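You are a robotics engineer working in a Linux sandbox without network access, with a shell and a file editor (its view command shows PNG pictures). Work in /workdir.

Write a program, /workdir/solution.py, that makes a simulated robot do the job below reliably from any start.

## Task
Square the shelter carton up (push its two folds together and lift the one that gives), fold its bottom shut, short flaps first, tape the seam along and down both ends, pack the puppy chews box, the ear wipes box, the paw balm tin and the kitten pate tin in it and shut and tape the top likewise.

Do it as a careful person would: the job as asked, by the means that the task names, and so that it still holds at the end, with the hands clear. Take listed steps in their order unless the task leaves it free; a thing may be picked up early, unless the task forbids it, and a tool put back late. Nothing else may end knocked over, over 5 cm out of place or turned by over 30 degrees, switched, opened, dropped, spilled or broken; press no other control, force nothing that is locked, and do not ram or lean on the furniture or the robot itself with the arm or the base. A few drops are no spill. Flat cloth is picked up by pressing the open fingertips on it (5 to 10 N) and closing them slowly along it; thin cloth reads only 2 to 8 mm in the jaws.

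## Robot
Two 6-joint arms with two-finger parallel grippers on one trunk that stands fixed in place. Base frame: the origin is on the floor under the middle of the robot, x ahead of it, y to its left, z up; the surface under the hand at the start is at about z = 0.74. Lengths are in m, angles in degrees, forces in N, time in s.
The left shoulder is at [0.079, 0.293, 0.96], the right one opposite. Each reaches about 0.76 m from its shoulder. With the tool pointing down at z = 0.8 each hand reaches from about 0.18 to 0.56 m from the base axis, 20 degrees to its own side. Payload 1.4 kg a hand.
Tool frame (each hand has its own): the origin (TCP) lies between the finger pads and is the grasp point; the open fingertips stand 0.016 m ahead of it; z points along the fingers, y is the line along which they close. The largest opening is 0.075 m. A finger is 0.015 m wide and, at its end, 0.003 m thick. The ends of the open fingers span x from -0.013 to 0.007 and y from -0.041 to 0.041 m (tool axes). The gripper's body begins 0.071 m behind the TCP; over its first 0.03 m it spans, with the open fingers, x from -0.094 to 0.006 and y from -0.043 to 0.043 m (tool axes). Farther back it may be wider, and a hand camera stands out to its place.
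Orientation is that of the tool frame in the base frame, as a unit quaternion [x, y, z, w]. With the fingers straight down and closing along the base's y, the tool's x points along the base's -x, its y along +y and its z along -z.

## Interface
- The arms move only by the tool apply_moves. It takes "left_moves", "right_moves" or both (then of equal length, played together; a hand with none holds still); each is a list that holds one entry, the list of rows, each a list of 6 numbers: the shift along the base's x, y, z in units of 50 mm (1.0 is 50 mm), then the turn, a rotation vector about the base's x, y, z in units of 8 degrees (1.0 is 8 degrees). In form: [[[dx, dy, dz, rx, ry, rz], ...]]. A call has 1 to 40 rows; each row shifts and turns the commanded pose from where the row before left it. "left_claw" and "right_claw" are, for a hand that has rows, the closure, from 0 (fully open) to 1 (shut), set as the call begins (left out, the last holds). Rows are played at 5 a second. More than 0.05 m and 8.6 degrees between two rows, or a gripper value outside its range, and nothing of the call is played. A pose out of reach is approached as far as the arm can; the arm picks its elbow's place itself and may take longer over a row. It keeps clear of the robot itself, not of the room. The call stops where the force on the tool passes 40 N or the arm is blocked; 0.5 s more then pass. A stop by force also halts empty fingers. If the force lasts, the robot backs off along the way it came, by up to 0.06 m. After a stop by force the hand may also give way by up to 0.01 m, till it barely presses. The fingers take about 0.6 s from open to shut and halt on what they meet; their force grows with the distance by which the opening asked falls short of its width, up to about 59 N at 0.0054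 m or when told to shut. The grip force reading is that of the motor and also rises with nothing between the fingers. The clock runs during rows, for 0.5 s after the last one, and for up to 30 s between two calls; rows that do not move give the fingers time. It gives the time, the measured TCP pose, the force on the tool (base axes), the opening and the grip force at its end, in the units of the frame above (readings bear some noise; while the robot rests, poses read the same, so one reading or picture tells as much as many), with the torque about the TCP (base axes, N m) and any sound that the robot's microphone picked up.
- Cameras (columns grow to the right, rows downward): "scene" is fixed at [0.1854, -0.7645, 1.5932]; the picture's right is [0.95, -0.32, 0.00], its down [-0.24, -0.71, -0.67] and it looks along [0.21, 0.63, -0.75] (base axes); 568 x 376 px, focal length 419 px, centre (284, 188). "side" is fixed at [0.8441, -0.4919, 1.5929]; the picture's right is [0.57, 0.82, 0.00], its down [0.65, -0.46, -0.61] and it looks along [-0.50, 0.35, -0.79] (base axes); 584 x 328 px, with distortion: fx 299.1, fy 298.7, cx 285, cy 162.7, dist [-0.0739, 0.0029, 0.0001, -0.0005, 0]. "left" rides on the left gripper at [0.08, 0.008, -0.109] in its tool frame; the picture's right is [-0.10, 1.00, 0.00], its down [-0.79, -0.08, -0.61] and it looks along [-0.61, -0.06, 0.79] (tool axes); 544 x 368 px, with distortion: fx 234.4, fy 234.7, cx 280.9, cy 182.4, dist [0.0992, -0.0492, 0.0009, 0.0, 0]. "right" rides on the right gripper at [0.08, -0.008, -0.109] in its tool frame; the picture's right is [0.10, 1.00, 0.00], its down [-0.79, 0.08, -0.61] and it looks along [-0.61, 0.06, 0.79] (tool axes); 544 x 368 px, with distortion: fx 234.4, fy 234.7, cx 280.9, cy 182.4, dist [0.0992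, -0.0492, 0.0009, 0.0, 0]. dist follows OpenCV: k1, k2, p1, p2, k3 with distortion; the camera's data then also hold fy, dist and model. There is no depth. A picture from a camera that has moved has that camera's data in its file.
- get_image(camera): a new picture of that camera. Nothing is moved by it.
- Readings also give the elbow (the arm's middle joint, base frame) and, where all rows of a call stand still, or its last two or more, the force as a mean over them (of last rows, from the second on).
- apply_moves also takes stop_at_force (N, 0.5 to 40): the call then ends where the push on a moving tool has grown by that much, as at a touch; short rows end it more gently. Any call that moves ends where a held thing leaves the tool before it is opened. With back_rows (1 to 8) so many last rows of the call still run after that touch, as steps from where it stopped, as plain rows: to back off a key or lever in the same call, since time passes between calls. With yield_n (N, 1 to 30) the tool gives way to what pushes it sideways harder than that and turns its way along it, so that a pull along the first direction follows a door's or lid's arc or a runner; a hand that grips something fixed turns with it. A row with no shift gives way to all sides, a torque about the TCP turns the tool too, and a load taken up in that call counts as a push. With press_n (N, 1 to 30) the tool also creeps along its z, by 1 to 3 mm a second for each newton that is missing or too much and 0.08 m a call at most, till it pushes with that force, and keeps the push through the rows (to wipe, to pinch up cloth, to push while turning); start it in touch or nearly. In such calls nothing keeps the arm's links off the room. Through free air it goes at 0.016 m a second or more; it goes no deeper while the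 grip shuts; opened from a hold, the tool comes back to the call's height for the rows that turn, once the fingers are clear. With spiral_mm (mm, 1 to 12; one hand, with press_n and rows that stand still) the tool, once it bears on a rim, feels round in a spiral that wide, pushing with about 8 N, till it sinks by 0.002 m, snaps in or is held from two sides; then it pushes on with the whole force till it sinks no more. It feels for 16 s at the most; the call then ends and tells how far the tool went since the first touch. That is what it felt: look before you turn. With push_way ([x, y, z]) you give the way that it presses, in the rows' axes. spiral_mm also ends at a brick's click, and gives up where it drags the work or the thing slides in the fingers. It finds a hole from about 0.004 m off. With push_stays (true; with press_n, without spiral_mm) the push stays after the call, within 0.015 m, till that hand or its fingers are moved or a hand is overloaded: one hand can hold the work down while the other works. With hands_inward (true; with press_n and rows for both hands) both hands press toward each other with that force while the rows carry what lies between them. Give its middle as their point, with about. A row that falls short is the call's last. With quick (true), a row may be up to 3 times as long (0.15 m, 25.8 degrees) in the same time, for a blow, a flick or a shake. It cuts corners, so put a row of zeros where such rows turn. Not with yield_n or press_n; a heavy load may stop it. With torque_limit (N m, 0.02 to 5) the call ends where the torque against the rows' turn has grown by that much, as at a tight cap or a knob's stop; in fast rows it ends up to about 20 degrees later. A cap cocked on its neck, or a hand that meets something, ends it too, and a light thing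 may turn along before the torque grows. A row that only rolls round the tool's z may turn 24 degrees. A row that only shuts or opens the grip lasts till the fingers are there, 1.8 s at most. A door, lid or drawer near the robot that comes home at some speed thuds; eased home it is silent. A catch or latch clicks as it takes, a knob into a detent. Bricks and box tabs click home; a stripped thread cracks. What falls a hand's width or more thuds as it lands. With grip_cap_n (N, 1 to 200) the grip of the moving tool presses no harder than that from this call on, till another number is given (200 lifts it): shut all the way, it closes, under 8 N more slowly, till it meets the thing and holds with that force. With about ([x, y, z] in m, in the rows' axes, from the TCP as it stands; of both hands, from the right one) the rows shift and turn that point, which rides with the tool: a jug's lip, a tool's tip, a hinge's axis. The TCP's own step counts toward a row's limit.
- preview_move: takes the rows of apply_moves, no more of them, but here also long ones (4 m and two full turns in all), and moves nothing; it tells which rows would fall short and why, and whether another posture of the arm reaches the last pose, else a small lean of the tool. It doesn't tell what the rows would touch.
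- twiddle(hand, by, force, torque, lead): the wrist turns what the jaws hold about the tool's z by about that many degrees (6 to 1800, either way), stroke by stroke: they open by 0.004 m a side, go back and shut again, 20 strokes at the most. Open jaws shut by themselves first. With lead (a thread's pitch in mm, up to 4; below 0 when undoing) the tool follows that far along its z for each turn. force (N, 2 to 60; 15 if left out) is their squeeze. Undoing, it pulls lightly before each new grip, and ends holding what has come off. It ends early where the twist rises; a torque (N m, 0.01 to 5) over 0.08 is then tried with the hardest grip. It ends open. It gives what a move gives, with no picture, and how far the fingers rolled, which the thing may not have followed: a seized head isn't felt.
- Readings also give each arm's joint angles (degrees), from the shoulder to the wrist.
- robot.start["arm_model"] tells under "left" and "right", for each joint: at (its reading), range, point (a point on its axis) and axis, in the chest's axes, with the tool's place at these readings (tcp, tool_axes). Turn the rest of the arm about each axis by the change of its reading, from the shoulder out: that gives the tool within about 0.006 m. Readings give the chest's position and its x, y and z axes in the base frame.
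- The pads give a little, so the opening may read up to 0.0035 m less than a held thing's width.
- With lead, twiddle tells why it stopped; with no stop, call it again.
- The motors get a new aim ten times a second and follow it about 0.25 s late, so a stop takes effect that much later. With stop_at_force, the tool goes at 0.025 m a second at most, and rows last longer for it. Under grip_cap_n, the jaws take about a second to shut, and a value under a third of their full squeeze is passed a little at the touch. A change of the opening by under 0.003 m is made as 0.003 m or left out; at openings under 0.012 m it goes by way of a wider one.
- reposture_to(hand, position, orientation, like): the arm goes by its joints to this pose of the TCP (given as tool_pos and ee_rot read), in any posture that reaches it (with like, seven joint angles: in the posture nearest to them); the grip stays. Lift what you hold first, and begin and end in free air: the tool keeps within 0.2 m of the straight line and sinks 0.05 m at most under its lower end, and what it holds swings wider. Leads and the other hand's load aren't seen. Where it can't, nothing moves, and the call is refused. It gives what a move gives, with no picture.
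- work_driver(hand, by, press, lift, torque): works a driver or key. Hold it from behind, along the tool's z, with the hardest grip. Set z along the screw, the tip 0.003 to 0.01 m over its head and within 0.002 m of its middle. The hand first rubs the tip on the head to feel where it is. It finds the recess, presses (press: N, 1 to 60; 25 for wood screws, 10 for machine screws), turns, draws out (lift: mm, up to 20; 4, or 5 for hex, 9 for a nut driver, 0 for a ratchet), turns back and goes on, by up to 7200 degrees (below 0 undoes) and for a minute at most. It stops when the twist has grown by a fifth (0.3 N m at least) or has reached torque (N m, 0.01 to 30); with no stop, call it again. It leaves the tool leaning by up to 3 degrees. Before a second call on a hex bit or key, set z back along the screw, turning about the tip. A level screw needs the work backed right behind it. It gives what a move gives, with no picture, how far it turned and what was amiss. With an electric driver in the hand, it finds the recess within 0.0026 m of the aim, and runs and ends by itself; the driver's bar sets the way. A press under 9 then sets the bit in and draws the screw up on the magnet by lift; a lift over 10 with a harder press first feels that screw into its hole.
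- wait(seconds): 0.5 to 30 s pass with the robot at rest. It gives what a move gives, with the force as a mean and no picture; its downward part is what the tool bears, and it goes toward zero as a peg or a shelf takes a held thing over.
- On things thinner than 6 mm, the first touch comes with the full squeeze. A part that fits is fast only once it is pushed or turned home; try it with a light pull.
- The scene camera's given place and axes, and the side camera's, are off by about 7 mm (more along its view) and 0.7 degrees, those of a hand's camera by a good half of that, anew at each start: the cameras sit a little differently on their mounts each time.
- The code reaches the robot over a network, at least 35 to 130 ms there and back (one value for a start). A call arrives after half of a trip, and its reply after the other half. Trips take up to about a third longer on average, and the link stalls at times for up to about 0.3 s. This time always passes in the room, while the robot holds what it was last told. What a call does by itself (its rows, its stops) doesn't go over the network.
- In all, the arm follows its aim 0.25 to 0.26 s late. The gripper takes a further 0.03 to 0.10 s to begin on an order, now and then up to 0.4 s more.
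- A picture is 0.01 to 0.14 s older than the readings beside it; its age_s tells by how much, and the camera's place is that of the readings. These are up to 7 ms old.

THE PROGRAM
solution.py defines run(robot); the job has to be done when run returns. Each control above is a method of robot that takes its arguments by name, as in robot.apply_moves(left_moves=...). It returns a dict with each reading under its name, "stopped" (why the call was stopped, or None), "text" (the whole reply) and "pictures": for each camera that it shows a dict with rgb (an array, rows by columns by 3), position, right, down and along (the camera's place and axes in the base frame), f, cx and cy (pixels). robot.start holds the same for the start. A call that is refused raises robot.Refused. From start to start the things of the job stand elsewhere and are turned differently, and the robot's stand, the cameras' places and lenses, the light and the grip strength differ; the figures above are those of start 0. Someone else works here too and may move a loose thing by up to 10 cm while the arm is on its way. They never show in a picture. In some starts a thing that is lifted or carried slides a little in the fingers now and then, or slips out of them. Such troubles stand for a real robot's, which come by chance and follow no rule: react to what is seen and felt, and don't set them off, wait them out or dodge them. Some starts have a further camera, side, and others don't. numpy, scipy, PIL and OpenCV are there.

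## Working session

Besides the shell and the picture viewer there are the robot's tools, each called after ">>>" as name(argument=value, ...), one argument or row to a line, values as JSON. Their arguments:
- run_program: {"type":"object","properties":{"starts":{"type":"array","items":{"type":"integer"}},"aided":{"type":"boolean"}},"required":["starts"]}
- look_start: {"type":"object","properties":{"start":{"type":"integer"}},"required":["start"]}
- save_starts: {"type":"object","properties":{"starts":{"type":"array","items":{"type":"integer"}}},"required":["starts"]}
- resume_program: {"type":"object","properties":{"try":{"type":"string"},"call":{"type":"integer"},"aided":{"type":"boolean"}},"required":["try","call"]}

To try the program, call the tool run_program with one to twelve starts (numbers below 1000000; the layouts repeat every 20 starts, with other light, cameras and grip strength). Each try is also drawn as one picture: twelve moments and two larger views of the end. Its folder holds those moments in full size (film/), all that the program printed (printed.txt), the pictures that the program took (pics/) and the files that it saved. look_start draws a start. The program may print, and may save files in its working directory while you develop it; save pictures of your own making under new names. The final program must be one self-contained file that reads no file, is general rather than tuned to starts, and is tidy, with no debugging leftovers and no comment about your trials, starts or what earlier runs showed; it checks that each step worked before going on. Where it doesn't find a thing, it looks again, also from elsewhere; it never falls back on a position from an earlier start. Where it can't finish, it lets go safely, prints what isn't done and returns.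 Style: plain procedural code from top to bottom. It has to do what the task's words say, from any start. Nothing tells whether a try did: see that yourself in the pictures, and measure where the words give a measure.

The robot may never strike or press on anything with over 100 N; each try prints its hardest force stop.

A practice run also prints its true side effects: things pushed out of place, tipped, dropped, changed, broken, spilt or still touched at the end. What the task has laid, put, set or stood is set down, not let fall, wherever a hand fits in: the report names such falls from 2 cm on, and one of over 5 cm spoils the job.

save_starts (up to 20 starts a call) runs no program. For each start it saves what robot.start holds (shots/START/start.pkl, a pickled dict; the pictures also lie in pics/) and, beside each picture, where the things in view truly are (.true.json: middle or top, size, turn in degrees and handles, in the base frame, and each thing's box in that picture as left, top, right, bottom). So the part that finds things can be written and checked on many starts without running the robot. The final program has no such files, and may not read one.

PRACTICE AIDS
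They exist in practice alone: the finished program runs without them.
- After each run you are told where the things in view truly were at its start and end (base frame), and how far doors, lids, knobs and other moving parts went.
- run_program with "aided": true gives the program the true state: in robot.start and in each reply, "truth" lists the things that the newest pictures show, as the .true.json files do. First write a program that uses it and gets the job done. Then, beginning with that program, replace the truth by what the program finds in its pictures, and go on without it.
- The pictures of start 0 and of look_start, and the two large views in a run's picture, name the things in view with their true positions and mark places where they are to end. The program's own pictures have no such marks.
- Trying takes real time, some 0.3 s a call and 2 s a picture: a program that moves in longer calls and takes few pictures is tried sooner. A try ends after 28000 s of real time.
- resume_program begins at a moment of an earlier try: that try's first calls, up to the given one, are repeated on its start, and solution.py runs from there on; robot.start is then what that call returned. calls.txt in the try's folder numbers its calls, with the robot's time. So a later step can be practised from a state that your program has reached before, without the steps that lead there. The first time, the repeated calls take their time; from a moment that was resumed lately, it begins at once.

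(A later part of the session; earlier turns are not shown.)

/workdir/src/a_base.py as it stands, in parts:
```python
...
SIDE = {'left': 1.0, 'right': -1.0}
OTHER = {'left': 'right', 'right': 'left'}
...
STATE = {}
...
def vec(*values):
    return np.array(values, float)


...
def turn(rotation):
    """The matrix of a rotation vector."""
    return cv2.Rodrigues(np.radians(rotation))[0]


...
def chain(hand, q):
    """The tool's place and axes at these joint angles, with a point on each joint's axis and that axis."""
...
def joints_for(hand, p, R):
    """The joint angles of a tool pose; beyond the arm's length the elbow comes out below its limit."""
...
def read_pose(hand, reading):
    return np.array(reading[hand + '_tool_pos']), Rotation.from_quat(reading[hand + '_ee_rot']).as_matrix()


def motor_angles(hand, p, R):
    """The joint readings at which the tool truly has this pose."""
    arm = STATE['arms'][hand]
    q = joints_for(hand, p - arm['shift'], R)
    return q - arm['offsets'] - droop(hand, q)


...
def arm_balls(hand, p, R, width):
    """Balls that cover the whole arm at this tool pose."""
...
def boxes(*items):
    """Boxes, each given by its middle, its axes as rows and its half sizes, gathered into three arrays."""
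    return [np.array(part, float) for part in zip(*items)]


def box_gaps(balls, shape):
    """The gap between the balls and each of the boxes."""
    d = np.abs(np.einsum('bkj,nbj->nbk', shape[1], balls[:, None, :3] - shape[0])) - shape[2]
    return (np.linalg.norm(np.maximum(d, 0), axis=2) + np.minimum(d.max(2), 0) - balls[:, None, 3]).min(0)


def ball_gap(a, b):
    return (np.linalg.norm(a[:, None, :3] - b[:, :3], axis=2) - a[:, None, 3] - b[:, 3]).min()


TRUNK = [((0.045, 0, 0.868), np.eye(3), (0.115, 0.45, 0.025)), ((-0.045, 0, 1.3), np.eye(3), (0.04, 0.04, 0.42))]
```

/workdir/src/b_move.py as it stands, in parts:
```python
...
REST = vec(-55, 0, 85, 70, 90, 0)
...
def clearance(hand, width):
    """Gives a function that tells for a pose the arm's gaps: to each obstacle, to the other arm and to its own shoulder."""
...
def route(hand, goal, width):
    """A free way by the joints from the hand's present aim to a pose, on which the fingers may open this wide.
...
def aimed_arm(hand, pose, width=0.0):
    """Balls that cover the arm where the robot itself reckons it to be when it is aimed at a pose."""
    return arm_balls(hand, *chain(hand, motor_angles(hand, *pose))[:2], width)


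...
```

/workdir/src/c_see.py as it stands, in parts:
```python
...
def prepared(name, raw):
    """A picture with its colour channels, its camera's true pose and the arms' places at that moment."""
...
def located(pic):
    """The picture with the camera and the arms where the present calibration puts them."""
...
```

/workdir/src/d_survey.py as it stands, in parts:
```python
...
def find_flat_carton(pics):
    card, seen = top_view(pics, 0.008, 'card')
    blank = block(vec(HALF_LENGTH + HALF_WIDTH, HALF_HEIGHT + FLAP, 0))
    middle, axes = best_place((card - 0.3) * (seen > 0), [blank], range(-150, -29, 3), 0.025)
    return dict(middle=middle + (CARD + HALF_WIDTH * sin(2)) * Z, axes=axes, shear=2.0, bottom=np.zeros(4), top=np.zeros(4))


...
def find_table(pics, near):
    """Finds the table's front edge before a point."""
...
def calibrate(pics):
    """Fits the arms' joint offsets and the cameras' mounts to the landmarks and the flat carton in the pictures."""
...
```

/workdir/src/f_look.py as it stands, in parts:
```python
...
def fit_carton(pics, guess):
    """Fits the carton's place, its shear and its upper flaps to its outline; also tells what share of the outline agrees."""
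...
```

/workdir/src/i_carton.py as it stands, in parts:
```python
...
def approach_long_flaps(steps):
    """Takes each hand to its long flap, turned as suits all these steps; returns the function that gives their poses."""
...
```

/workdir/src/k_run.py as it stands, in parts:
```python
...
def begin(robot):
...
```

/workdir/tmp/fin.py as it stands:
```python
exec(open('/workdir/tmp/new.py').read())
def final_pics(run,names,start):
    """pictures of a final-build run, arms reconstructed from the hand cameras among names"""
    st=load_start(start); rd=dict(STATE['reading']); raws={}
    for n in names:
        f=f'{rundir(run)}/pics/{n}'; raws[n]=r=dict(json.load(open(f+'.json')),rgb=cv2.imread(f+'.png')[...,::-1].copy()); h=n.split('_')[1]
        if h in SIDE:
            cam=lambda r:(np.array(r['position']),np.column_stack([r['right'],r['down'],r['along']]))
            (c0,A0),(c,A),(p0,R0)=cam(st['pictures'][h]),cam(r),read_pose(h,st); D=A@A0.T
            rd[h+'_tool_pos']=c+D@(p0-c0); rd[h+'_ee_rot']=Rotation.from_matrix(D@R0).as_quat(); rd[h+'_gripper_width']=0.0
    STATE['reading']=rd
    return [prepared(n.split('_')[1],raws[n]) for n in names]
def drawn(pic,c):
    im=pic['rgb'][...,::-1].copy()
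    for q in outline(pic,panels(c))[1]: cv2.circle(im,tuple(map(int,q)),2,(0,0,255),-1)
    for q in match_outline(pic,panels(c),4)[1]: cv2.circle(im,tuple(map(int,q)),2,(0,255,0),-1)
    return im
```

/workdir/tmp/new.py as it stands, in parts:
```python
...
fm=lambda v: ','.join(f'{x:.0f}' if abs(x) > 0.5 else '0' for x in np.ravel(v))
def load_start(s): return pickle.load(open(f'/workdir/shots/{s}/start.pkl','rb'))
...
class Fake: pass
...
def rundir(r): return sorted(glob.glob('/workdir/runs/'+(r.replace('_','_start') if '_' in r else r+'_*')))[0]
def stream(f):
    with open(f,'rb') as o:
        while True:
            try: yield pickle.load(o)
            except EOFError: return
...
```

```bash
cd /workdir && cat src/a_base.py && cat dev/dbg.py
```

```text
"""Sets the shelter carton up, tapes its bottom, packs the four goods and tapes its top.

Lengths are in metres, angles in degrees. The arms are calibrated against their cameras first; from
then on all poses are true poses in the base frame, and only move() and tool() deal with the readings.
"""
import contextlib
import functools
import itertools
import math

import cv2
import numpy as np
from scipy.spatial.transform import Rotation

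X, Y, Z = np.eye(3)
SIDE = {'left': 1.0, 'right': -1.0}
OTHER = {'left': 'right', 'right': 'left'}
TABLE = 0.74
STATE = {}


class Failed(Exception):
    """A step could not be done."""


class NoPosture(Failed):
    """The arms cannot do a step where the things now are."""


class Slipped(Failed):
    """A thing has slipped out of the fingers."""


class Displaced(Failed):
    """The carton is no longer where it was seen."""


# ---------------------------------------------------------------- geometry

def vec(*values):
    return np.array(values, float)


def unit(v):
    return v / np.linalg.norm(v, axis=-1, keepdims=True)


def sin(angle):
    return math.sin(math.radians(angle))


def cos(angle):
    return math.cos(math.radians(angle))


def tan(angle):
    return math.tan(math.radians(angle))


def atan(y, x):
    return math.degrees(math.atan2(y, x))


def wrap(angle, period=360):
    return (angle + period / 2) % period - period / 2


def turn(rotation):
    """The matrix of a rotation vector."""
    return cv2.Rodrigues(np.radians(rotation))[0]


def turn_between(start, end):
    return np.degrees(Rotation.from_matrix(end @ start.T).as_rotvec())


def frame(z, x):
    """Axes whose z is the given one and whose x lies nearest to the given one."""
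    z = unit(z)
    x = unit(x - z * (x @ z))
    return np.column_stack([x, np.cross(z, x), z])


def nudged(p, R, change):
    """A pose shifted and turned in its own axes."""
    return p + R @ change[:3], R @ turn(change[3:])


def block(half, middle=0 * Z):
    return middle + half * np.array(list(itertools.product((-1, 1), repeat=3)))


def drum(radius, heights, middle=0 * Z):
    return middle + np.array([(radius * cos(a), radius * sin(a), z) for a in range(0, 360, 15) for z in heights])


def solve(misfit, x, spread, rounds, trust=1.0):
    """Robust least squares for unknowns that are expected within spread of zero."""
    for _ in range(rounds):
        r = misfit(x)
        J = np.stack([(misfit(x + 1e-3 * d) - r) / 1e-3 for d in np.diag(spread)], 1)
        weight = trust / (1 + r * r)
        x = x - spread * np.linalg.solve((J.T * weight) @ J + np.eye(len(x)), J.T @ (weight * r) + x / spread)
    return x


# ---------------------------------------------------------------- arm model

Q_LOW = vec(-148, -88, 25, -88, 2, -118)
Q_HIGH = vec(173, 118, 175, 88, 178, 118)
UPPER, FORE, FORE_UP, WRIST, HAND, CRANK, FINGER = 0.264, 0.245, 0.06, 0.0739, 0.1664, 0.044, 0.016
SAG = vec(0, 0, 0, 0.45, 0.45, 0.45)
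GIVE = vec(0.174, 0.174, 0.143, 4.18, 4.24, 5.21) + SAG


def chain(hand, q):
    """The tool's place and axes at these joint angles, with a point on each joint's axis and that axis."""
    s = SIDE[hand]
    root = vec(0.06, 0.3 * s, 0.96)
    R1 = turn(-s * q[0] * Z)
    R2 = R1 @ turn(q[1] * Y)
    R3 = R2 @ turn(q[2] * Y)
    R4 = R3 @ turn(q[3] * Y)
    R = R4 @ turn(-s * (q[4] - 90) * X) @ turn(-s * q[5] * Z)
    shoulder = root + 0.02 * R1[:, 0]
    elbow = shoulder + UPPER * R2[:, 2]
    wrist = elbow + R3 @ [-FORE_UP, 0, FORE]
    knuckle = wrist + WRIST * R4[:, 2]
    points = np.array([root, shoulder, elbow, wrist, knuckle, knuckle])
    axes = np.array([-s * Z, R1[:, 1], R1[:, 1], R1[:, 1], -s * R4[:, 0], -s * R[:, 2]])
    return knuckle + R @ [CRANK, 0, HAND], R, points, axes


def joints_for(hand, p, R):
    """The joint angles of a tool pose; beyond the arm's length the elbow comes out below its limit."""
    s = SIDE[hand]
    w = p - R @ [CRANK, 0, HAND] - [0.06, 0.3 * s, 0.96]
    swing = atan(w[1], w[0])
    R = turn(-swing * Z) @ R
    pitch = (atan(R[0, 2], R[2, 2]) + 30) % 360 - 30
    R = turn(-pitch * Y) @ R
    side = atan(-R[1, 2], R[2, 2])
    R = turn(-side * X) @ R
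    out, up = math.hypot(w[0], w[1]) - 0.02 - WRIST * sin(pitch), w[2] - WRIST * cos(pitch)
    fore = math.hypot(FORE, FORE_UP)
    stretch = (out * out + up * up - UPPER ** 2 - fore ** 2) / (2 * UPPER * fore)
    bend = math.degrees(math.acos(max(-1.0, min(1.0, stretch))))
    lift = atan(out, up) - atan(fore * sin(bend), UPPER + fore * cos(bend))
    elbow = bend + atan(FORE_UP, FORE)
    return vec(-s * swing, lift, elbow, pitch - lift - elbow, 90 - s * side, -s * atan(R[1, 0], R[0, 0]))


def joint_torques(links, forces):
    """The torques that forces, each given with its point, put on the joints."""
    return sum((links[3] * np.cross(point - links[2], force)).sum(1) for force, point in forces)


def droop(hand, q):
    """How far the wrist's joints sag under the gripper's weight, unseen by the readings."""
    links = chain(hand, q)
    motor = links[2][4] + 0.05 * SIDE[hand] * links[3][4]
    body = links[0] + links[1] @ [-0.04, 0, -0.1]
    return SAG * joint_torques(links, [(-4.6 * Z, motor), (-3.9 * Z, links[2][4]), (-6.9 * Z, body)]) * [1, 1, 1, 1, 1, 0]


def read_pose(hand, reading):
    return np.array(reading[hand + '_tool_pos']), Rotation.from_quat(reading[hand + '_ee_rot']).as_matrix()


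def motor_angles(hand, p, R):
    """The joint readings at which the tool truly has this pose."""
    arm = STATE['arms'][hand]
    q = joints_for(hand, p - arm['shift'], R)
    return q - arm['offsets'] - droop(hand, q)


def true_pose(hand, q):
    """The true pose of the tool at these joint readings."""
    arm = STATE['arms'][hand]
    q = q + arm['offsets']
    p, R = chain(hand, q + droop(hand, q))[:2]
    return p + arm['shift'], R


def tool(hand):
    """Where the tool is now; the load that keeps the joints off their aim also bends them unseen."""
    q, aim = (joints_for(hand, *pose) for pose in (read_pose(hand, STATE['reading']), STATE['aim'][hand]))
    return true_pose(hand, q + (q - aim) * SAG / (GIVE - SAG))


def fingertip(hand):
    p, R = tool(hand)
    return p + FINGER * R[:, 2]


def opening(hand):
    return STATE['reading'][hand + '_gripper_width']


def margin(q):
    """Degrees left to the nearest joint limit."""
    return min((q - Q_LOW).min(), (Q_HIGH - q).min())


def loaded(hand, p, R, forces):
    """The pose to aim at so that the soft arm stands at p, R while it exerts forces, each at its point."""
    shift = STATE['arms'][hand]['shift']
    q = joints_for(hand, p - shift, R)
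    if q[2] < Q_LOW[2]:
        return p, R
    p, R = chain(hand, q + GIVE * joint_torques(chain(hand, q), forces))[:2]
    return p + shift, R


def touch(hand, point, R, force=0 * Z):
    """The pose to aim at so that the fingertips press at point with this force."""
    return loaded(hand, point - FINGER * R[:, 2], R, [(force, point)])


# ---------------------------------------------------------------- free space

CAMERA = vec(0.085, 0, -0.118)


def balls_along(a, b, radius_a, radius_b, count):
    return np.linspace([*a, radius_a], [*b, radius_b], count)


@functools.lru_cache(None)
def hand_balls(width):
    """Balls (x, y, z, radius) that cover the gripper and its camera, in the tool's frame."""
    parts = [balls_along((-0.044, 0, -0.12), (-0.044, 0, -0.166), 0.031, 0.031, 3),
             balls_along((0, 0, -0.125), (0.06, 0, -0.12), 0.008, 0.008, 4), [(*CAMERA, 0.02)]]
    for s in (-1, 1):
        end, root = s * (width / 2 + 0.002), s * (width / 2 + 0.022)
        parts += [balls_along((0.001, end, 0.004), (-0.005, root, -0.063), 0.005, 0.009, 6),
                  balls_along((-0.014, end, 0.004), (-0.08, root, -0.064), 0.005, 0.009, 7),
                  balls_along((-0.009, s * 0.028, -0.086), (-0.079, s * 0.028, -0.086), 0.018, 0.018, 4)]
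    return np.vstack(parts)


def placed(balls, p, R):
    return np.column_stack([balls[:, :3] @ R.T + p, balls[:, 3]])


def arm_balls(hand, p, R, width):
    """Balls that cover the whole arm at this tool pose."""
    _, _, (_, shoulder, elbow, wrist, knuckle, _), axes = chain(hand, joints_for(hand, p, R))
    fore = wrist - elbow
    bend = elbow + 0.095 * fore + 0.222 * np.cross(fore, axes[2])
    motor = 0.068 * SIDE[hand] * axes[4]
    return np.vstack([placed(hand_balls(round(width, 3)), p, R),
                      balls_along(shoulder, elbow, 0.04, 0.045, 6)[1:], balls_along(bend, wrist, 0.042, 0.038, 7),
                      balls_along(knuckle + motor / 2, knuckle + motor, 0.036, 0.036, 2)])


def boxes(*items):
    """Boxes, each given by its middle, its axes as rows and its half sizes, gathered into three arrays."""
    return [np.array(part, float) for part in zip(*items)]


def box_gaps(balls, shape):
    """The gap between the balls and each of the boxes."""
    d = np.abs(np.einsum('bkj,nbj->nbk', shape[1], balls[:, None, :3] - shape[0])) - shape[2]
    return (np.linalg.norm(np.maximum(d, 0), axis=2) + np.minimum(d.max(2), 0) - balls[:, None, 3]).min(0)


def ball_gap(a, b):
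    return (np.linalg.norm(a[:, None, :3] - b[:, :3], axis=2) - a[:, None, 3] - b[:, 3]).min()


TRUNK = [((0.045, 0, 0.868), np.eye(3), (0.115, 0.45, 0.025)), ((-0.045, 0, 1.3), np.eye(3), (0.04, 0.04, 0.42))]


# ================================================================ DEBUG LAYER (dev builds only)
import pickle, base64, sys, time, traceback
np.set_printoptions(precision=4, suppress=True, linewidth=200)
fm = lambda v: ','.join(f'{x:.0f}' if abs(x) > 0.5 else '0' for x in np.ravel(v))
DBG = dict(n=0, tr={}, now={})
def log(*a, f='log.txt'):
    with open(f, 'a') as o: print(*a, file=o)
def note(*a):
    log(*a, f='sum.txt'); log('##', *a)
def short(t): return t['name'].replace('shelter carton ', '')
def true_carton(tr):
    th = [tr[n]['now'] if n != 'back wall' else 180 - tr[n]['now'] for n in ('left wall', 'right wall', 'back wall') if n in tr]
    if not th: return None
    names = ['front', 'back', 'left', 'right']
    c = dict(middle=0 * Z, axes=np.eye(3), shear=th[0], **{e: np.array([(tr.get(f'{w} {e} flap') or DBG['tr'].get(f'{w} {e} flap') or {'now': 0})['now'] for w in names], float) for e in ('bottom', 'top')})
    mids = panels(c)[0]; A = []; B = []
    for i, w in enumerate(names):
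        for j, n in enumerate(('shelter carton' if w == 'front' else w + ' wall', w + ' bottom flap', w + ' top flap')):
            if n in tr: A.append(mids[3 * i + j]); B.append(tr[n]['centre'])
    if len(A) < 3: return None
    A = np.array(A); B = np.array(B)
    if np.linalg.svd(A - A.mean(0))[1][1] < 0.03: return None
    R = Rotation.align_vectors(B - B.mean(0), A - A.mean(0))[0].as_matrix()
    return dict(c, middle=B.mean(0) - R @ A.mean(0), axes=R)
def show_carton(c):
    R = c['axes']; f = np.cross(Z, R[:, 0])
    return f"C {fm(c['middle'] * 1000)} y{heading(c):.0f} p{atan(R[2, 1], R[:, 1] @ f):.0f} r{np.degrees(np.arcsin(R[2, 0])):.0f} s{c['shear']:.0f} b{fm(c['bottom'])} t{fm(c['top'])}"
def caller():
    names = [f.name for f in traceback.extract_stack()[:-2] if f.name not in ('move', 'together', 'g', 'grip', 'roll', 'play', '<genexpr>')]
    return names[-1]
def caller2(): return [f.name for f in traceback.extract_stack()[:-3] if f.name not in ('move', 'together', 'g', 'grip', 'roll', '<listcomp>', 'play', '<genexpr>')][-1]
pick0 = pick
def pick(name, *a):
    DBG.update(name=name, picking=1); r = pick0(name, *a); DBG['picking'] = 0
    (log if r else note)(f"   {DBG['n']} pick {name.split()[1]} {a[0]} {fm(a[1:])} {r}"); return r
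class Proxy:
    def __init__(s, r): s.r = r; s.start = r.start; s.Refused = r.Refused; s.keep(r.start)
    def keep(s, r):
        DBG['now'] = {short(t): t for t in r.get('truth') or []}
        for n in (*GOODS, 'red tape gun'):
            if n in DBG['now'] and 'arms' in STATE and 'left_tool_pos' in r:
                q = np.array(DBG['now'][n]['centre']); hs = [STATE['load']['hand']] if STATE.get('load') and n.endswith(STATE['load']['name']) else []
                if hs:
                    p, R = true_pose(hs[0], joints_for(hs[0], *read_pose(hs[0], r))); q = R.T @ (q - p)
                was = DBG.setdefault('rel', {}).get(n)
                if not was or was[0] != hs or DBG.get('picking'): DBG['rel'][n] = hs, q
                elif np.linalg.norm(q - was[1]) > 0.011: (log if (caller2() == 'release' and np.linalg.norm(q - was[1]) < 0.022) or ('gun' in n and hs and np.linalg.norm(q - was[1]) < 0.016) or (not hs and n in GOODS and n not in STATE['things']) else note)(f"   *{DBG['n']} {caller2()} {n.split()[-2]} {'slid' if hs else 'moved'} {fm((q - was[1]) * 1000)}"); DBG['rel'][n] = hs, q
        DBG['tr'].update(DBG['now']); c = true_carton(DBG['now']); o = DBG.get('carton')
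        if c and o and caller2() in ('travel', 'pack', 'lower_in', 'release', 'photograph', 'take_gun', 'lay_gun', 'pick') and (np.linalg.norm(c['middle'] - o['middle']) > 0.006 or abs(heading(c) - heading(o)) > 3): note(f"   *{DBG['n']} {caller2()} carton moved {fm((c['middle'] - o['middle']) * 1000)} y{heading(c) - heading(o):.0f}")
        if c: DBG['carton'] = c
        return c
    def apply_moves(s, **k):
        r = s.r.apply_moves(**k); DBG['n'] += 1; c = s.keep(r); o = f"{DBG['n']} {caller()}"
        for h in SIDE:
            if h + '_moves' in k:
                p, R = true_pose(h, joints_for(h, *read_pose(h, r)))
                o += f" |{h[0]} {fm((p + FINGER * R[:, 2]) * 1000)} F{fm(r[h + '_contact_force'])}" + (f" w{r[h + '_gripper_width'] * 1000:.0f}" if h + '_claw' in k else '')
        if c and show_carton(c) != DBG.get('said'): DBG['said'] = show_carton(c); o += ' | ' + DBG['said']
        log(o)
        odd = {a: b for a, b in r.items() if b and a not in ('text', 'clock', 'truth', 'pictures') and not a.startswith(('left_', 'right_', 'chest', 'left joints', 'right joints', 'stops so far', 'stopped in'))}
        if odd:
            text = ' '.join(f'{a}: {b}'[:70] for a, b in odd.items())
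            (log if list(odd) == ['heard'] and set(text[7:].split(', ')) <= {'rip', 'snap'} else note)(f"   !{DBG['n']} {caller()} {text}")
        with open('trace.pkl', 'ab') as f: pickle.dump(dict(n=DBG['n'], k=k, r={a: b for a, b in r.items() if a not in ('pictures', 'text')}), f)
        return r
    def get_image(s, **k):
        r = s.r.get_image(**k); DBG['n'] += 1; s.keep(r); return r
def spy(name, show):
    f = globals()[name]
    def g(*a, **k):
        r = f(*a, **k); t = show(r, *a)
        if t: note(f"   {DBG['n']} {t}")
        return r
    globals()[name] = g
recover0 = recover_load
def recover_load(): note(f"   {DBG['n']} SLIPPED {STATE['load']['name']}"); recover0()
check0 = check_carton
def check_carton(*a):
    try: check0(*a); DBG.pop('share', 0)
    except Displaced: note(f"   {DBG['n']} DISPLACED {DBG.pop('share', 0):.2f}"); raise
def plain_state(): return {k: v for k, v in STATE.items() if k not in ('robot', 'reading', 'last look')}
def keep_pic(pic, *a):
    pickle.dump(dict(pic={k: v for k, v in pic.items() if k not in ('rgb', 'warm', 'light', 'green')}, state=plain_state(), tr=DBG['tr'], carton=DBG.get('carton'),
                     reading={a: b for a, b in STATE['reading'].items() if a not in ('pictures', 'text', 'truth')}), open(f"s{DBG['n']:03d}_{pic['name']}.pkl", 'wb'))
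    cv2.imwrite(f"s{DBG['n']:03d}_{pic['name']}.png", pic['rgb'][..., ::-1])
def keep_state(*a):
    with open('states.pkl', 'ab') as f: pickle.dump((DBG['n'], None, plain_state()), f)
def say_spot(r, pics, name, near, within):
    if within == 0.14 and not r: return
    t = DBG['tr'].get('red tape gun' if name == GUN else name)
    if not r: return f'spot {name} FAILED'
    p, R = STATE['things'][name]
    if not t: return f'spot {name.split()[1]} {r:.2f} {fm(p[:2] * 1000)}'
    e = (p - t['centre'])[:2] * 1000; a = 0 if name.endswith('tin') else wrap(atan(R[1, 0], R[0, 0]) - t['yaw'], 90)
    text = f"spot {name.split()[1]} {r:.2f} err {fm(e)} a{a:.0f}"
    if abs(p[2] - t['centre'][2]) > 0.004 or STATE['lies'][name] != FLAT: return text + f" Z {p[2] * 1000:.0f} true {t['centre'][2] * 1000:.0f} n{len(pics)}"
    if r < 0.4 or np.abs(e).max() > 9 or abs(a) > 5: return text
    log('##', text)
def say_carton(c, *a):
    t = DBG.get('carton'); end = upper_end(c)
    if not t: return f"look {DBG.get('share', 0):.2f} " + show_carton(c)
    sh = DBG.pop('share', 0); text = f"look {sh:.2f} err {fm((c['middle'] - t['middle']) * 1000)} y{heading(c) - heading(t):.0f} s{c['shear'] - t['shear']:.0f} f{fm(c[end] - t[end])} TRUE {show_carton(t)}"
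    if not a and not sh: return text.split(' y')[0]
    if sh < 0.6 or np.abs(c['middle'] - t['middle']).max() > 0.008 or abs(heading(c) - heading(t)) > 3 or abs(c['shear'] - t['shear']) > 4: return text
    log('##', text)
spy('prepared', keep_pic); spy('move', keep_state); spy('spot', say_spot); spy('look_at_carton', say_carton)
spy('bare_spots', lambda r, *a: r and f'bare {r}'); spy('in_carton', lambda r, n: not r and 'not seen in carton')
def say_inside(r):
    c = DBG['carton']; A = np.array(seam_axes(c)); there = {n: np.r_[A @ (DBG['now'][n]['centre'] - c['middle']), DBG['now'][n]['centre'][2] - TABLE - GOODS[n][1][2]] * 1000 for n in GOODS if n in DBG['now']}
    there = {n: v for n, v in there.items() if (np.abs(v[:2]) < (110, 75)).all()}
    text = f"inside {[n.split()[1] for n in r]} {len(STATE['taken']) / 4:.0f}cm2 " + ' '.join(n.split()[1] + ' ' + fm(v) for n, v in there.items())
    if list(there) != r or len(r) == 4 or any(v[2] > 10 for v in there.values()): return text
    log('##', text)
spy('look_inside', lambda r: DBG.get('carton') and say_inside(r)); spy('free_slot', lambda r, n: np.abs(r - SLOTS[n]).max() > 0.004 and f'slot {fm(r * 1000)}')
spy('fit_carton', lambda r, *a: DBG.update(share=max(r[1], DBG.get('share', 0))))
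spy('calibrate', lambda r, *a: f'calibrated {r:.2f} ' + say_carton(STATE['carton']))
def gun_off(p, R, t):
    """true minus believed: along the gun at its middle; sideways at handle, middle, roller"""
    c, h = R.T @ (t['centre'] - p), R.T @ (t['handles'][0] - p)
    return vec(c[0], c[1], h[2], c[2], c[2] + (c[2] - h[2]) * 0.1415 / (c[0] - h[0])) * 1000
gauge0 = gauge_gun
def gauge_gun():
    was = gun_in_hand(); gauge0(); t = DBG['tr']['red tape gun']; note(f"   {DBG['n']} gauge {fm(gun_off(*was, t))} -> {fm(gun_off(*gun_in_hand(), t))}")
def say_roller(e, right, up):
    t, c = DBG['now'].get('red tape gun'), DBG.get('carton'); p, R = gun_in_hand()
    if t and c and 'handles' in t:
        o = gun_off(p, R, t); q = p + R @ (ROLLER + o[[0, 1, 4]] / 1000)
        log(f"##    roller {fm(vec(right, up) * 1000)} err {fm(e * 1000)} true {fm(np.array([*seam_axes(c), Z]) @ (q - seam_point(c, right, 0, up)) * 1000)} trim {fm(STATE['trim'] * 1000)} felt {fm(STATE['felt'] * 1000)}")
spy('roller_error', say_roller)
FIRST, LAST, RESUME, EXTRA = 0, 99, None, None
def run(robot):
    robot = Proxy(robot)
    if RESUME:
        options = pickle.loads(base64.b64decode(RESUME))
        _, DBG['n'], state = min(options, key=lambda o: abs(o[0] - robot.start['clock'])); STATE.update(state, robot=robot, reading=robot.start); STATE.setdefault('fallen', set()); STATE.setdefault('lies', {n: FLAT for n in (*GOODS, GUN)}); STATE.setdefault('doubt', dict(left=0, right=0)); STATE.setdefault('load', dict(hand='right', name=GUN, width=0.022, origin=state['taken at']) if len(state['held']['right']) > 8 else None); STATE['room'][:2] = furniture(STATE['edge'], STATE['room'][0][1])
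    else: begin(robot)
    try:
        for k, (name, f) in list(enumerate(job()))[FIRST:LAST + 1]:
            with open('states.pkl', 'ab') as o: pickle.dump((DBG['n'], k, plain_state()), o)
            log(f"## {k} {name} @{DBG['n']} t{STATE['reading']['clock']:.0f}"); print(f"[{k}@{DBG['n']}]", end='', file=open('sum.txt', 'a')); attempt(f)
        with open('states.pkl', 'ab') as o: pickle.dump((DBG['n'], LAST + 1, plain_state()), o)
        if EXTRA: EXTRA()
        note(f"END @{DBG['n']} t{STATE['reading']['clock']:.0f}")
    except Exception as e:
        note(f"FAIL @{DBG['n']} {e!r} " + '<'.join(x.name + ':' + str(x.lineno) for x in traceback.extract_tb(e.__traceback__)[-1:0:-1] if x.name != 'g'))
```

```bash
cd /workdir && cat tmp/new.py | head -60 && sed -n '1,60p' tmp/mock.py && cat src/f_look.py | sed -n '1,140p' && grep -h -E '^\s*!|\]\s+!' runs/*/sum.txt | grep -E 'travel' | sed -E 's/.*![0-9]+ //' | sed -E 's/[0-9.]+/N/g' | cut -c1-150 | sort | uniq -c | sort -rn | head -20
```

```text
import pickle, json, glob, sys, os, time
for f in sorted(glob.glob('/workdir/src/*.py')): exec(open(f).read())
np.set_printoptions(precision=4, suppress=True, linewidth=200)
fm=lambda v: ','.join(f'{x:.0f}' if abs(x) > 0.5 else '0' for x in np.ravel(v))
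def load_start(s): return pickle.load(open(f'/workdir/shots/{s}/start.pkl','rb'))
def start_truth(s):
    d={}
    for f in glob.glob(f'/workdir/shots/{s}/pics/*.true.json'):
        for t in json.load(open(f))['things']: d[t['name'].replace('shelter carton ','')]=t
    return d
class Fake: pass
def fresh(st):
    r=Fake(); r.start=st; STATE.clear()
    STATE.update(robot=r,reading=st,arms={h:dict(offsets=np.zeros(6),shift=np.zeros(3)) for h in SIDE},mounts={n:np.zeros(6) for n in st['pictures']},held={h:np.zeros((0,4)) for h in SIDE},aim={h:read_pose(h,st) for h in SIDE},things={})
def old_shot(f):
    f=f.rsplit('.',1)[0]; d=pickle.load(open(f+'.pkl','rb')); p=d['pic']; p['rgb']=cv2.imread(f+'.png')[...,::-1].copy(); STATE['reading']=d['last']; return prepared(f.split('_')[-1],p)
def rundir(r): return sorted(glob.glob('/workdir/runs/'+(r.replace('_','_start') if '_' in r else r+'_*')))[0]
def stream(f):
    with open(f,'rb') as o:
        while True:
            try: yield pickle.load(o)
            except EOFError: return
def trace(r): return {e['n']:e for e in stream(rundir(r)+'/trace.pkl')}
def at_call(r,n):
    st=[e for e in stream(rundir(r)+'/states.pkl') if e[0]<=n][-1][2]; tr=trace(r); STATE.clear(); STATE.update(fallen=set(),lies={n:FLAT for n in (*GOODS,GUN)}); STATE.update(st,reading=tr[max(k for k in tr if k<=n)]['r'])
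def shot(r,n):
    f=glob.glob(f'{rundir(r)}/s{n:03d}_*.pkl')[0]; d=pickle.load(open(f,'rb')); STATE.clear(); STATE.update(fallen=set(),lies={n:FLAT for n in (*GOODS,GUN)}); STATE.update(d['state'],reading=d['reading'])
    p=prepared(d['pic']['name'],dict(d['pic'],rgb=cv2.imread(f[:-3]+'png')[...,::-1].copy())); p['tr']=d['tr']; p['true']=d['carton']; return p
"""kinematic run of the whole job without perception: python3 tmp/mock.py layouts..."""
exec(open('/workdir/tmp/new.py').read())
import traceback
LAY=pickle.load(open('/workdir/tmp/lay.pkl','rb'))
class Mock:
    class Refused(Exception): pass
    def __init__(s,start): s.start=start; s.r={k:v for k,v in start.items() if k!='pictures'}; s.r['stopped']=None; s.c={h:read_pose(h,start) for h in SIDE}; s.n=0
    def apply_moves(s,**k):
        for h in SIDE:
            if h+'_moves' in k:
                p,R=s.c[h]; rows=k[h+'_moves'][0]; assert 1<=len(rows)<=40
                for row in rows:
                    assert np.linalg.norm(row[:3])<=1.0001 and np.linalg.norm(row[3:])<=1.07,row
                    p=p+np.array(row[:3])*.05; R=turn(np.array(row[3:])*8)@R
                s.c[h]=p,R; s.r[h+'_tool_pos']=list(p); s.r[h+'_ee_rot']=list(Rotation.from_matrix(R).as_quat())
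                tp=true_pose(h,joints_for(h,p,R))[0]; e=next((v for a,v in UNL[::-1] if np.linalg.norm(a-tp)<.0004),None)
                if e: p,R=chain(h,motor_angles(h,*e))[:2]; s.r[h+'_tool_pos']=list(p); s.r[h+'_ee_rot']=list(Rotation.from_matrix(R).as_quat())
                if h+'_claw' in k:
                    w=(1-k[h+'_claw'])*.075
                    for n,(c,A) in STATE['things'].items():
                        if np.linalg.norm((c+A@HANDLE if n==GUN else c)-true_pose(h,joints_for(h,p,R))[0])<.025: w=max(w,.022 if n==GUN else 2*half_sizes(n)[0])
                    s.r[h+'_gripper_width']=w; s.r[h+'_grip_force']=10
        s.n+=1; s.r['clock']+=.7+.2*len(rows); return dict(s.r)
UNL=[]; loaded0=loaded
def loaded(h,p,R,F):
    o=loaded0(h,p,R,F); UNL.append((o[0],(p,R))); del UNL[:-80]; return o
def photograph(*n): STATE['np']=STATE.get('np',0)+len(n); return []
def table_beside(*a): return .13
def spot(*a,**k): return 1.0
def in_carton(*a): look_inside(); return True
def top_view(pics,h,*c,**k): return [np.zeros(GRID.shape[:2],np.float32) for _ in range(len(c)+1)]
def visible(*a): return np.zeros(1)
def card_covered(p,c): return 0
def located(p): return p
def fit_parts(pics,n,p,R,s): return (p,R),99,1
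look_from0=look_from
def look_from(*a,**k): look_from0(*a,**k); return [dict(eye=(Z,))]
def fit_carton(pics,g): fit_carton.k=getattr(fit_carton,'k',0)+1; return g,1-fit_carton.k*1e-5
def TUBES(l):
    c={tuple(t['centre']) for f in glob.glob(f'/workdir/shots/{l}/pics/*.true.json') for t in json.load(open(f))['things'] if t['name']=='treat tube'}
    if not c: return []
    c=vec(*min(c)); i=LAY[l]['into']; return [c+k*.11*i-.012*(k>1)*np.cross(Z,i) for k in range(3)]
def survey():
    e=LAY[L]; STATE['carton']=dict(middle=e['c'],axes=turn(e['yaw']*Z),shear=2.,bottom=np.zeros(4),top=np.zeros(4)); i=e['into']; A=np.array([i,np.cross(Z,i),Z])
    edge=vec(*e['c'][:2],TABLE); edge=edge+(e['edge']-edge@i)*i; STATE.update(edge=edge,inward=i,room=furniture(edge,A))
    for n,t in e['items'].items(): STATE['things'][n]=vec(*t['centre']),turn(t['yaw']*Z)
    R=turn(e['gy']*Z); STATE['things'][GUN]=vec(*e['hub'],TABLE+GUN_HEIGHT)-R@ROLL,R
    STATE['room']+=[(vec(*c[:2],TABLE+.043),np.eye(3),(.026,.033,.043)) for c in TUBES(L)]
    for h in SIDE: grip(h,1); rest(h)
OUT=[]
def spy(name,show):
    f=globals()[name]
    def g(*a,**k):
        r=f(*a,**k); t=show(r,*a)
        if t: OUT.append(t)
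        return r
    globals()[name]=g
if os.path.exists('/workdir/tmp/spies.py'): exec(open('/workdir/tmp/spies.py').read())
def setup(l):
    global L; L=l%20; STATE.clear(); OUT.clear(); m=Mock(load_start(L)); begin(m)


# ---------------------------------------------------------------- looking

def look_from(hand, target, eyes, claw=None, up=None):
    """Takes a picture of target from the first of these places that the hand's camera can get to.

    The gripper hides the picture's lower part; up is the side that should stay in view."""
    present, clear = joints_for(hand, *STATE['aim'][hand]), clearance(hand, 0.075)

    def score(pose):
        return min(margin(motor_angles(hand, *pose)) / 10, clear(*pose).min() / 0.04)

    def rolls(eye):
        sight = unit(target - eye)
        poses = [viewing(eye, target, turn(roll * sight) @ frame(sight, vec(-1, 0.1, 0))[:, 0]) for roll in range(0, 360, 15)]
        return sorted(poses, key=lambda pose: np.abs(joints_for(hand, *pose) - present).max() if up is None else -pose[1][:, 0] @ up)

    travel(hand, choose((pose for eye in eyes for pose in rolls(eye)), score, 'look'), claw)
    STATE['last look'] = photograph(hand)
    return STATE['last look']


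def around(target, bearing, rise, distance):
    """Places round a target, those nearest to the wanted bearing, angle of rise and distance first."""
    changes = sorted(itertools.product(range(-4, 5), (0, 1, -1, 2), (0, 1, -1, 2)), key=lambda change: np.abs(change).sum())
    return [target + (distance + 0.04 * c) * turn((bearing + 25 * a) * Z) @ [cos(rise + 10 * b), 0, sin(rise + 10 * b)]
            for a, b, c in changes]


def bearing_to(hand, point):
    return atan(0.3 * SIDE[hand] - point[1], 0.06 - point[0])


def survey():
    """Calibrates the arms and finds the table, the carton, the tape gun and the goods."""
    pics = [prepared(name, raw) for name, raw in STATE['robot'].start['pictures'].items()]
    STATE['carton'] = find_flat_carton(pics)
    find_table(pics, STATE['carton']['middle'])
    rest('right')
    for _ in range(2):
        pics = []
        for hand in SIDE:
            grip(hand, 1)
            for pose in survey_poses(hand, STATE['carton']['middle'], 8):
                with contextlib.suppress(Failed):
                    travel(hand, pose)
                pics += photograph(hand)
            rest(hand)
        pics += photograph(*fixed_cameras())
        if calibrate(pics) > 0.55:
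            break
    else:
        raise Failed('the flat carton is not found')
    pics, middle = [located(pic) for pic in pics], STATE['carton']['middle']
    find_table(pics, middle)
    pics = [pic for pic in pics if pic['name'] not in SIDE]
    leftward = np.cross(Z, STATE['inward'])
    if not spot(pics, GUN, middle - 0.3 * leftward, 0.4):
        STATE['things'][GUN] = middle - 0.3 * leftward, np.eye(3)
    for across, up in ((0.45, -leftward), (0.45, leftward), (0.25, leftward)):
        target = middle + across * leftward
        pics += look_from('left', target, around(target, bearing_to('left', target), 70, 0.36), claw=0, up=up)
    for name in GOODS:
        if spot(pics, name, middle + 0.2 * leftward, 0.38) < 0.5:
            search(name)
    find_bystanders(pics)


def search(name):
    """Looks for a thing all along the table."""
    leftward = np.cross(Z, STATE['inward'])
    middle = STATE['edge'] + 0.18 * STATE['inward']
    pics = []
    for hand, across in (('right', -0.25), ('right', 0.0), ('left', 0.2), ('left', 0.4)):
        rest(OTHER[hand])
        target = middle + across * leftward
        pics += look_from(hand, target, around(target, bearing_to(hand, target), 80, 0.4))
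    if not spot(pics + photograph(*fixed_cameras()), name, middle + 0.1 * leftward, 0.55):
        raise Failed(f'the {name} is not found')


def look_at(name):
    """Takes a fresh look at a thing on the table and at the goods round it; if need be, or if it fell, from elsewhere too."""
    views, fallen = [], name in STATE['fallen']
    for aside in (0, 70, -70):
        target = STATE['things'][name][0]
        hand = 'left' if target[1] > 0.05 else 'right'
        if target[1] > -0.4:
            rest(OTHER[hand])
        eyes = around(target, bearing_to(hand, target) + aside, 75 - abs(aside) / 4, 0.32 if name == GUN else 0.27)
        views += look_from(hand, target, eyes, claw=0)
        for other, (place, _) in STATE['things'].items():
            if other not in (name, GUN) and visible(views[-1], drum(0.03, [0], place)).all():
                spot(views[-1:], other, place, 0.14, least=0.7)
        share = spot(views if fallen else views[-1:], name, target, 0.32 if name == GUN else 0.16)
        if share > 0.6 - 0.1 * fallen and np.linalg.norm(STATE['things'][name][0] - target) < 0.05 and (len(views) == 3 or not fallen):
            return
    search(name)


def seam_axes(carton):
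    """The level directions along the carton to its right end, and across it away from the robot."""
    return carton['axes'][:, 0], np.cross(Z, carton['axes'][:, 0])


def heading(carton):
    across = seam_axes(carton)[1]
    return atan(across[1], across[0])


def upper_end(carton):
    return 'top' if carton['axes'][2, 1] > 0.5 else 'bottom'


def grounded(carton, lift=0.0):
    """The carton with its lowest point this far above the table."""
    middles, axes, halves = panels(carton)
    lowest = (middles[:, 2] - (np.abs(axes[:, :, 2]) * halves).sum(1)).min()
    return dict(carton, middle=carton['middle'] + (TABLE + lift - lowest) * Z)


def fit_carton(pics, guess):
    """Fits the carton's place, its shear and its upper flaps to its outline; also tells what share of the outline agrees."""
    end = upper_end(guess)
    spread = np.r_[0.03, 0.03, 10, 0.3 if guess['shear'] < 5 else 6, [2 + 13 * abs(guess['axes'][2, 1])] * 4]

    def changed(x):
        return grounded(shifted(guess, x) | {'shear': guess['shear'] + x[3], end: guess[end] + x[4:]})

    def misfit(x):
        shape = panels(changed(x))
        return np.concatenate([outline_misfit(pic, shape, match) for pic, match in zip(pics, matches)]) * 4 / reach

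    x = np.zeros(8)
    for reach in (28, 18, 12, 8, 5, 4):
        matches = [match_outline(pic, panels(changed(x)), reach) for pic in pics]
        x = solve(misfit, x, spread, 2, trust=0.2)
    carton = changed(x)
    return carton, (4 + np.sum(np.abs(misfit(x)) < 2)) / (8 + sum(len(outline(pic, panels(carton))[0]) for pic in pics))
     57 travel stops so far: N, the hardest at N N
      9 travel right hand out of reach, approached as far as the arm can: row N (row 
      7 travel stopped: stopped in row N (left hand): the held thing left the tool; t
      5 travel stopped: stopped in row N (right hand): the held thing left the tool; heard: thud
      3 travel stopped: stopped in row N (left hand): the held thing left the tool; 
      2 travel stopped: stopped in row N (right hand): the held thing left the tool;  heard: thud
      2 travel stopped: stopped in row N (right hand): the held thing left the tool; 
      2 travel stopped: stopped in row N (right hand): the held thing left the tool;
      1 travel stopped: stopped in row N (right hand): the held thing left the tool;  stopped in row N (right hand): the held thing left the tool; the comma
      1 travel stopped: stopped in row N (right hand): the force on the tool passed 
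      1 travel stopped: stopped in row N (left hand): the held thing left the tool; t stopped in row N (left hand): the held thing left the tool; the comman
      1 travel stopped: stopped in row N (left hand): the held thing left the tool; t heard: thud
      1 travel right hand out of reach, approached as far as the arm can: row N (row
      1 travel left hand out of reach, approached as far as the arm can: row N (row N
      1 travel left hand out of reach, approached as far as the arm can: row N (row  stops so far: N, the hardest at N N
      1 travel left hand out of reach, approached as far as the arm can: row N (row 
      1 travel heard: snap stops so far: N, the hardest at N N
```

```bash
cd /workdir && sed -n '140,200p' src/f_look.py && ls runs/108_start707/pics/*.png | xargs -n1 basename | head -26 | tr '\n' ' ' && cat > tmp/oor.py <<'E'
exec(open('/workdir/tmp/new.py').read())
for f in sorted(glob.glob('/workdir/runs/*/sum.txt')):
    if int(f.split('/')[-2][:3])>=70 and 'out of reach' in open(f).read():
        for e in stream(f[:-7]+'trace.pkl'):
            for k,v in e['r'].items():
                if 'out of reach' in k: print(f.split('/')[-2],e['n'],k[:10],str(v)[:210])
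E
python3 tmp/oor.py | tail -25
```

```text
    return carton, (4 + np.sum(np.abs(misfit(x)) < 2)) / (8 + sum(len(outline(pic, panels(carton))[0]) for pic in pics))


def card_covered(pics, carton):
    """By how much card outweighs all else in those parts of the pictures that this carton would cover."""
    total = 0
    for pic in pics:
        rows, columns = np.indices(pic['warm'].shape)[:, ::5, ::5].reshape(2, -1)
        sights = rays(pic, np.column_stack([columns, rows]))
        lengths = box_hits(pic['eye'][0], sights, panels(carton))
        covered = np.isfinite(lengths)
        covered[covered] = ~robot_before(pic, sights[covered], lengths[covered])
        total += 2 * colour_mask(pic, 'card', pale=True)[rows, columns][covered].sum() - covered.sum()
    return total


def relocated(pics, guess):
    """The guess put where the pictures show most card."""
    middles, axes, halves = panels(guess)
    corners = np.vstack([block(half) @ part + middle - guess['middle'] for middle, part, half in zip(middles, axes, halves)])
    card, seen = top_view(pics, guess['middle'][2] - TABLE, 'card')
    place, swing = best_place((card ** 2 - 0.3) * (seen > 0) * on_work_strip(GRID, -0.05), [corners], range(-60, 61, 5), 0.02)
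    return grounded(dict(guess, middle=place, axes=swing @ guess['axes']))


def look_at_carton(*guesses):
    """Looks at the carton from both ends and notes it as the best fit of these guesses has it."""
    guesses, pics = guesses or [STATE['carton']], []
    STATE['carton'], middle, slew = guesses[0], guesses[0]['middle'], max(0, heading(guesses[0]))
    for attempt in range(2):
        for hand in sorted(SIDE, key=lambda hand: SIDE[hand] * (tool(hand)[0] - middle)[1]):
            pics += look_from(hand, middle, around(middle, SIDE[hand] * (110 + 35 * attempt) + slew, 48 + 12 * attempt, 0.37))
        pics += photograph('scene')
        fits = [fit_carton(pics, guess) for guess in guesses]
        if max(share for _, share in fits) < 0.6:
            fits += [fit_carton(pics, relocated(pics, guess)) for guess in guesses]
        fits = [carton for carton, share in fits if share > 0.55 - 0.1 * attempt]
        if fits:
            STATE['carton'], STATE['last look'] = max(fits, key=lambda carton: card_covered(pics, carton)), pics
            return STATE['carton']
    raise Failed('the carton is not recognised')


def shift_between(carton, other):
    return max(np.linalg.norm(carton['middle'] - other['middle']), 0.14 * abs(sin(heading(carton) - heading(other))))


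def check_carton(tolerance=0.01):
    """Makes sure by the fixed camera that the carton still stands where it is noted, unless that view has just proved misleading."""
    if not STATE.pop('false alarm', False):
        seen, share = fit_carton(photograph('scene'), STATE['carton'])
        if share < 0.3 or shift_between(seen, STATE['carton']) > tolerance:
            raise Displaced('the carton does not stay where it is seen')
000_left.png 000_right.png 000_scene.png 000_side.png 006_left.png 008_left.png 011_left.png 013_left.png 015_left.png 018_left.png 020_left.png 022_left.png 028_right.png 030_right.png 033_right.png 035_right.png 038_right.png 040_right.png 043_right.png 045_right.png 048_scene.png 049_side.png 052_left.png 055_left.png 057_left.png 060_right.png 073_start14 27 right hand row 8 (row 8: the arm would meet the robot's body; short by 0.006 m and 2.0 degrees)
075_start35 25 right hand row 4 (row 4: the arm would meet the robot's body; short by 0.02 m and 6.0 degrees)
075_start35 46 right hand row 7 (row 7: joint 4 at its end (1 is at the shoulder); short by 0.018 m and 7.0 degrees)
075_start35 47 right hand row 1 (row 1: joint 4 at its end (1 is at the shoulder); short by 0.012 m and 3.0 degrees)
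075_start37 132 left hand  row 8 (row 8: the arm would meet the other arm; short by 0.014 m and 3.0 degrees)
082_start45 29 right hand row 4 (row 4: the arm would meet the robot's body; short by 0.026 m and 5.0 degrees)
082_start45 31 right hand row 2 (row 2: the arm would meet the robot's body; short by 0.024 m and 3.0 degrees)
082_start45 33 right hand row 1 (row 1: the arm would meet the robot's body; short by 0.015 m and 1.0 degrees)
082_start67 536 right hand row 10 (row 10: joint 4 at its end (1 is at the shoulder); short by 0.008 m and 2.0 degrees)
082_start67 537 right hand row 2 (row 2: joint 4 at its end (1 is at the shoulder); short by 0.028 m and 7.0 degrees)
082_start67 538 right hand row 1 (row 1: joint 4 at its end (1 is at the shoulder); short by 0.009 m and 1.0 degrees)xargs: basename: terminated by signal 13
```

>>> save_starts(
  starts=[707],
)

```text
shots/707: start.pkl, pics/000_scene.true.json, pics/000_right.true.json, pics/000_left.true.json, pics/000_side.true.json
```

```bash
cd /workdir && cat > tmp/r707.py <<'E'
exec(open('/workdir/tmp/fin.py').read())
run='108_707'; st=load_start(707); r=Fake(); r.start=st; begin(r)
pics=[prepared(n,raw) for n,raw in st['pictures'].items()]
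STATE['carton']=find_flat_carton(pics); find_table(pics,STATE['carton']['middle'])
def rested(*hs):
    rd=dict(STATE['reading'])
    for h in hs:
        p,R=chain(h,REST)[:2]; rd[h+'_tool_pos']=p; rd[h+'_ee_rot']=Rotation.from_matrix(R).as_quat()
    STATE['reading']=rd
names=sorted(os.path.basename(f)[:-4] for f in glob.glob(rundir(run)+'/pics/*.png'))
pics=[]
for n in names[4:22]:
    rested(*SIDE); pics+=final_pics(run,[n],707)
print('cal',calibrate(pics),STATE['arms'])
pics=[located(p) for p in pics]; find_table(pics,STATE['carton']['middle'])
rested(*SIDE)
pics=[located(p) for n in names[-3:] for p in final_pics(run,[n],707)]
STATE['aim']={h:read_pose(h,STATE['reading']) for h in SIDE}
g=dict(middle=vec(.439,-.233,.792),axes=turn(-64*Z)@turn(90*X),shear=88.,bottom=np.full(4,90.),top=vec(0,0,84,84))
c,sh=fit_carton(pics,g); print(c,sh); STATE['carton']=c
pickle.dump({k:v for k,v in STATE.items() if k!='robot'},open('/workdir/tmp/s707.pkl','wb'))
E
python3 tmp/r707.py && cat > tmp/r707b.py <<'E'
exec(open('/workdir/tmp/new.py').read())
STATE.update(pickle.load(open('/workdir/tmp/s707.pkl','rb')))
def settle_at(h,pose):
    p,R=chain(h,motor_angles(h,*pose))[:2]; STATE['aim'][h]=p,R; STATE['reading'][h+'_tool_pos']=p; STATE['reading'][h+'_ee_rot']=Rotation.from_matrix(R).as_quat()
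def travel(h,goal,claw=None):
    print(h,'from',fm(joints_for(h,*STATE['aim'][h])))
    cl=clearance(h,0)
    for pose in route(h,goal,0):
        g=cl(*pose); o=arm_balls(OTHER[h],*STATE['aim'][OTHER[h]],0)
        print('  ',fm(motor_angles(h,*pose)),'|',fm(pose[0]*1000),'|',fm(g[:2]*1000),fm(g[2:-2].min()*1000),fm(g[-2:]*1000),'aimed other',fm(1000*ball_gap(aimed_arm(h,pose),o)),'trunk',fm(1000*box_gaps(aimed_arm(h,pose),boxes(*TRUNK))))
    settle_at(h,goal)
check_carton=lambda *a:0
first=min(0,*STATE['carton']['top'][:2])
approach_long_flaps([(first, 0, 0.1, 0.01), (first, 0, 0.062, 0.01), (0, 0), (6, 2), (15, 5), (30, 6), (45, 6), (60, 6), (75, 6), (90, 6)])
E
python3 tmp/r707b.py
```

```text
cal 0.7645215211032177 {'left': {'offsets': array([-0.6622,  1.3424, -0.828 ,  5.7304, -1.0832, -5.5033]), 'mount': array([-0.001 , -0.0034,  0.0051,  0.0509,  0.2135,  0.3296]), 'shift': array([0.0161, 0.0062, 0.0016])}, 'right': {'offsets': array([-1.0628,  0.7276, -0.3093,  3.7194, -1.8979, -1.5095]), 'mount': array([ 0.0019, -0.0003,  0.0053, -0.2068, -0.0556, -0.1668]), 'shift': array([0.0131, 0.0068, 0.0009])}}
{'middle': array([ 0.4378, -0.2322,  0.7923]), 'axes': array([[ 0.4412,  0.    , -0.8974],
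       [-0.8974,  0.    , -0.4412],
       [ 0.    ,  1.    ,  0.    ]]), 'shear': np.float64(85.86051619982437), 'bottom': array([90., 90., 90., 90.]), 'top': array([-1.7647, -0.6576, 85.0746, 84.3886])} 0.6578947368421053
right from -13,12,87,75,70,-78
   -18,10,87,75,72,-68 | 383,-384,1003 | 77,245 83 253,263 aimed other 231 trunk 78,244
   -24,9,87,74,75,-58 | 367,-414,1012 | 78,246 102 258,249 aimed other 236 trunk 78,245
   -29,7,86,73,77,-49 | 350,-442,1020 | 78,247 127 262,234 aimed other 240 trunk 78,246
   -34,6,86,73,80,-39 | 331,-466,1029 | 78,248 156 265,221 aimed other 243 trunk 79,246
   -39,4,86,72,82,-29 | 311,-489,1038 | 78,248 186 268,209 aimed other 246 trunk 79,247
   -45,3,86,71,85,-19 | 291,-509,1046 | 79,248 217 270,201 aimed other 248 trunk 79,247
   -50,1,85,71,87,-10 | 269,-527,1055 | 79,247 247 272,196 aimed other 249 trunk 79,246
   -55,0,85,70,90,0 | 247,-544,1064 | 79,247 260 273,195 aimed other 250 trunk 79,242
left from 43,19,98,20,69,80
   49,20,91,23,78,83 | 352,-124,991 | 75,182 82 227,370 aimed other 203 trunk 75,178
   55,22,84,25,87,86 | 339,-160,1012 | 74,168 86 180,388 aimed other 154 trunk 75,160
   62,24,76,27,97,89 | 320,-194,1037 | 73,149 110 132,405 aimed other 107 trunk 74,139
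   68,26,69,30,106,93 | 294,-224,1066 | 73,127 143 86,420 aimed other 61 trunk 73,117
   69,36,65,27,111,96 | 316,-251,1012 | 68,123 90 71,436 aimed other 49 trunk 69,114
   69,46,60,25,116,99 | 333,-272,953 | 62,117 33 72,450 aimed other 57 trunk 63,107
right from -55,0,85,70,90,0
   -46,8,79,70,83,-2 | 319,-523,1052 | 78,252 217 65,215 aimed other 46 trunk 78,251
   -37,16,74,69,77,-5 | 386,-485,1037 | 76,255 159 57,235 aimed other 32 trunk 77,254
   -27,23,68,69,70,-7 | 444,-430,1020 | 73,257 112 44,255 aimed other 16 trunk 75,256
   -18,31,63,69,64,-9 | 490,-361,1000 | 70,256 99 25,275 aimed other -1 trunk 71,255
   -9,39,57,69,57,-12 | 519,-282,978 | 65,253 55 5,294 aimed other -19 trunk 67,252
   0,47,51,68,50,-14 | 530,-196,954 | 58,248 31 -17,313 aimed other -32 trunk 62,246
```

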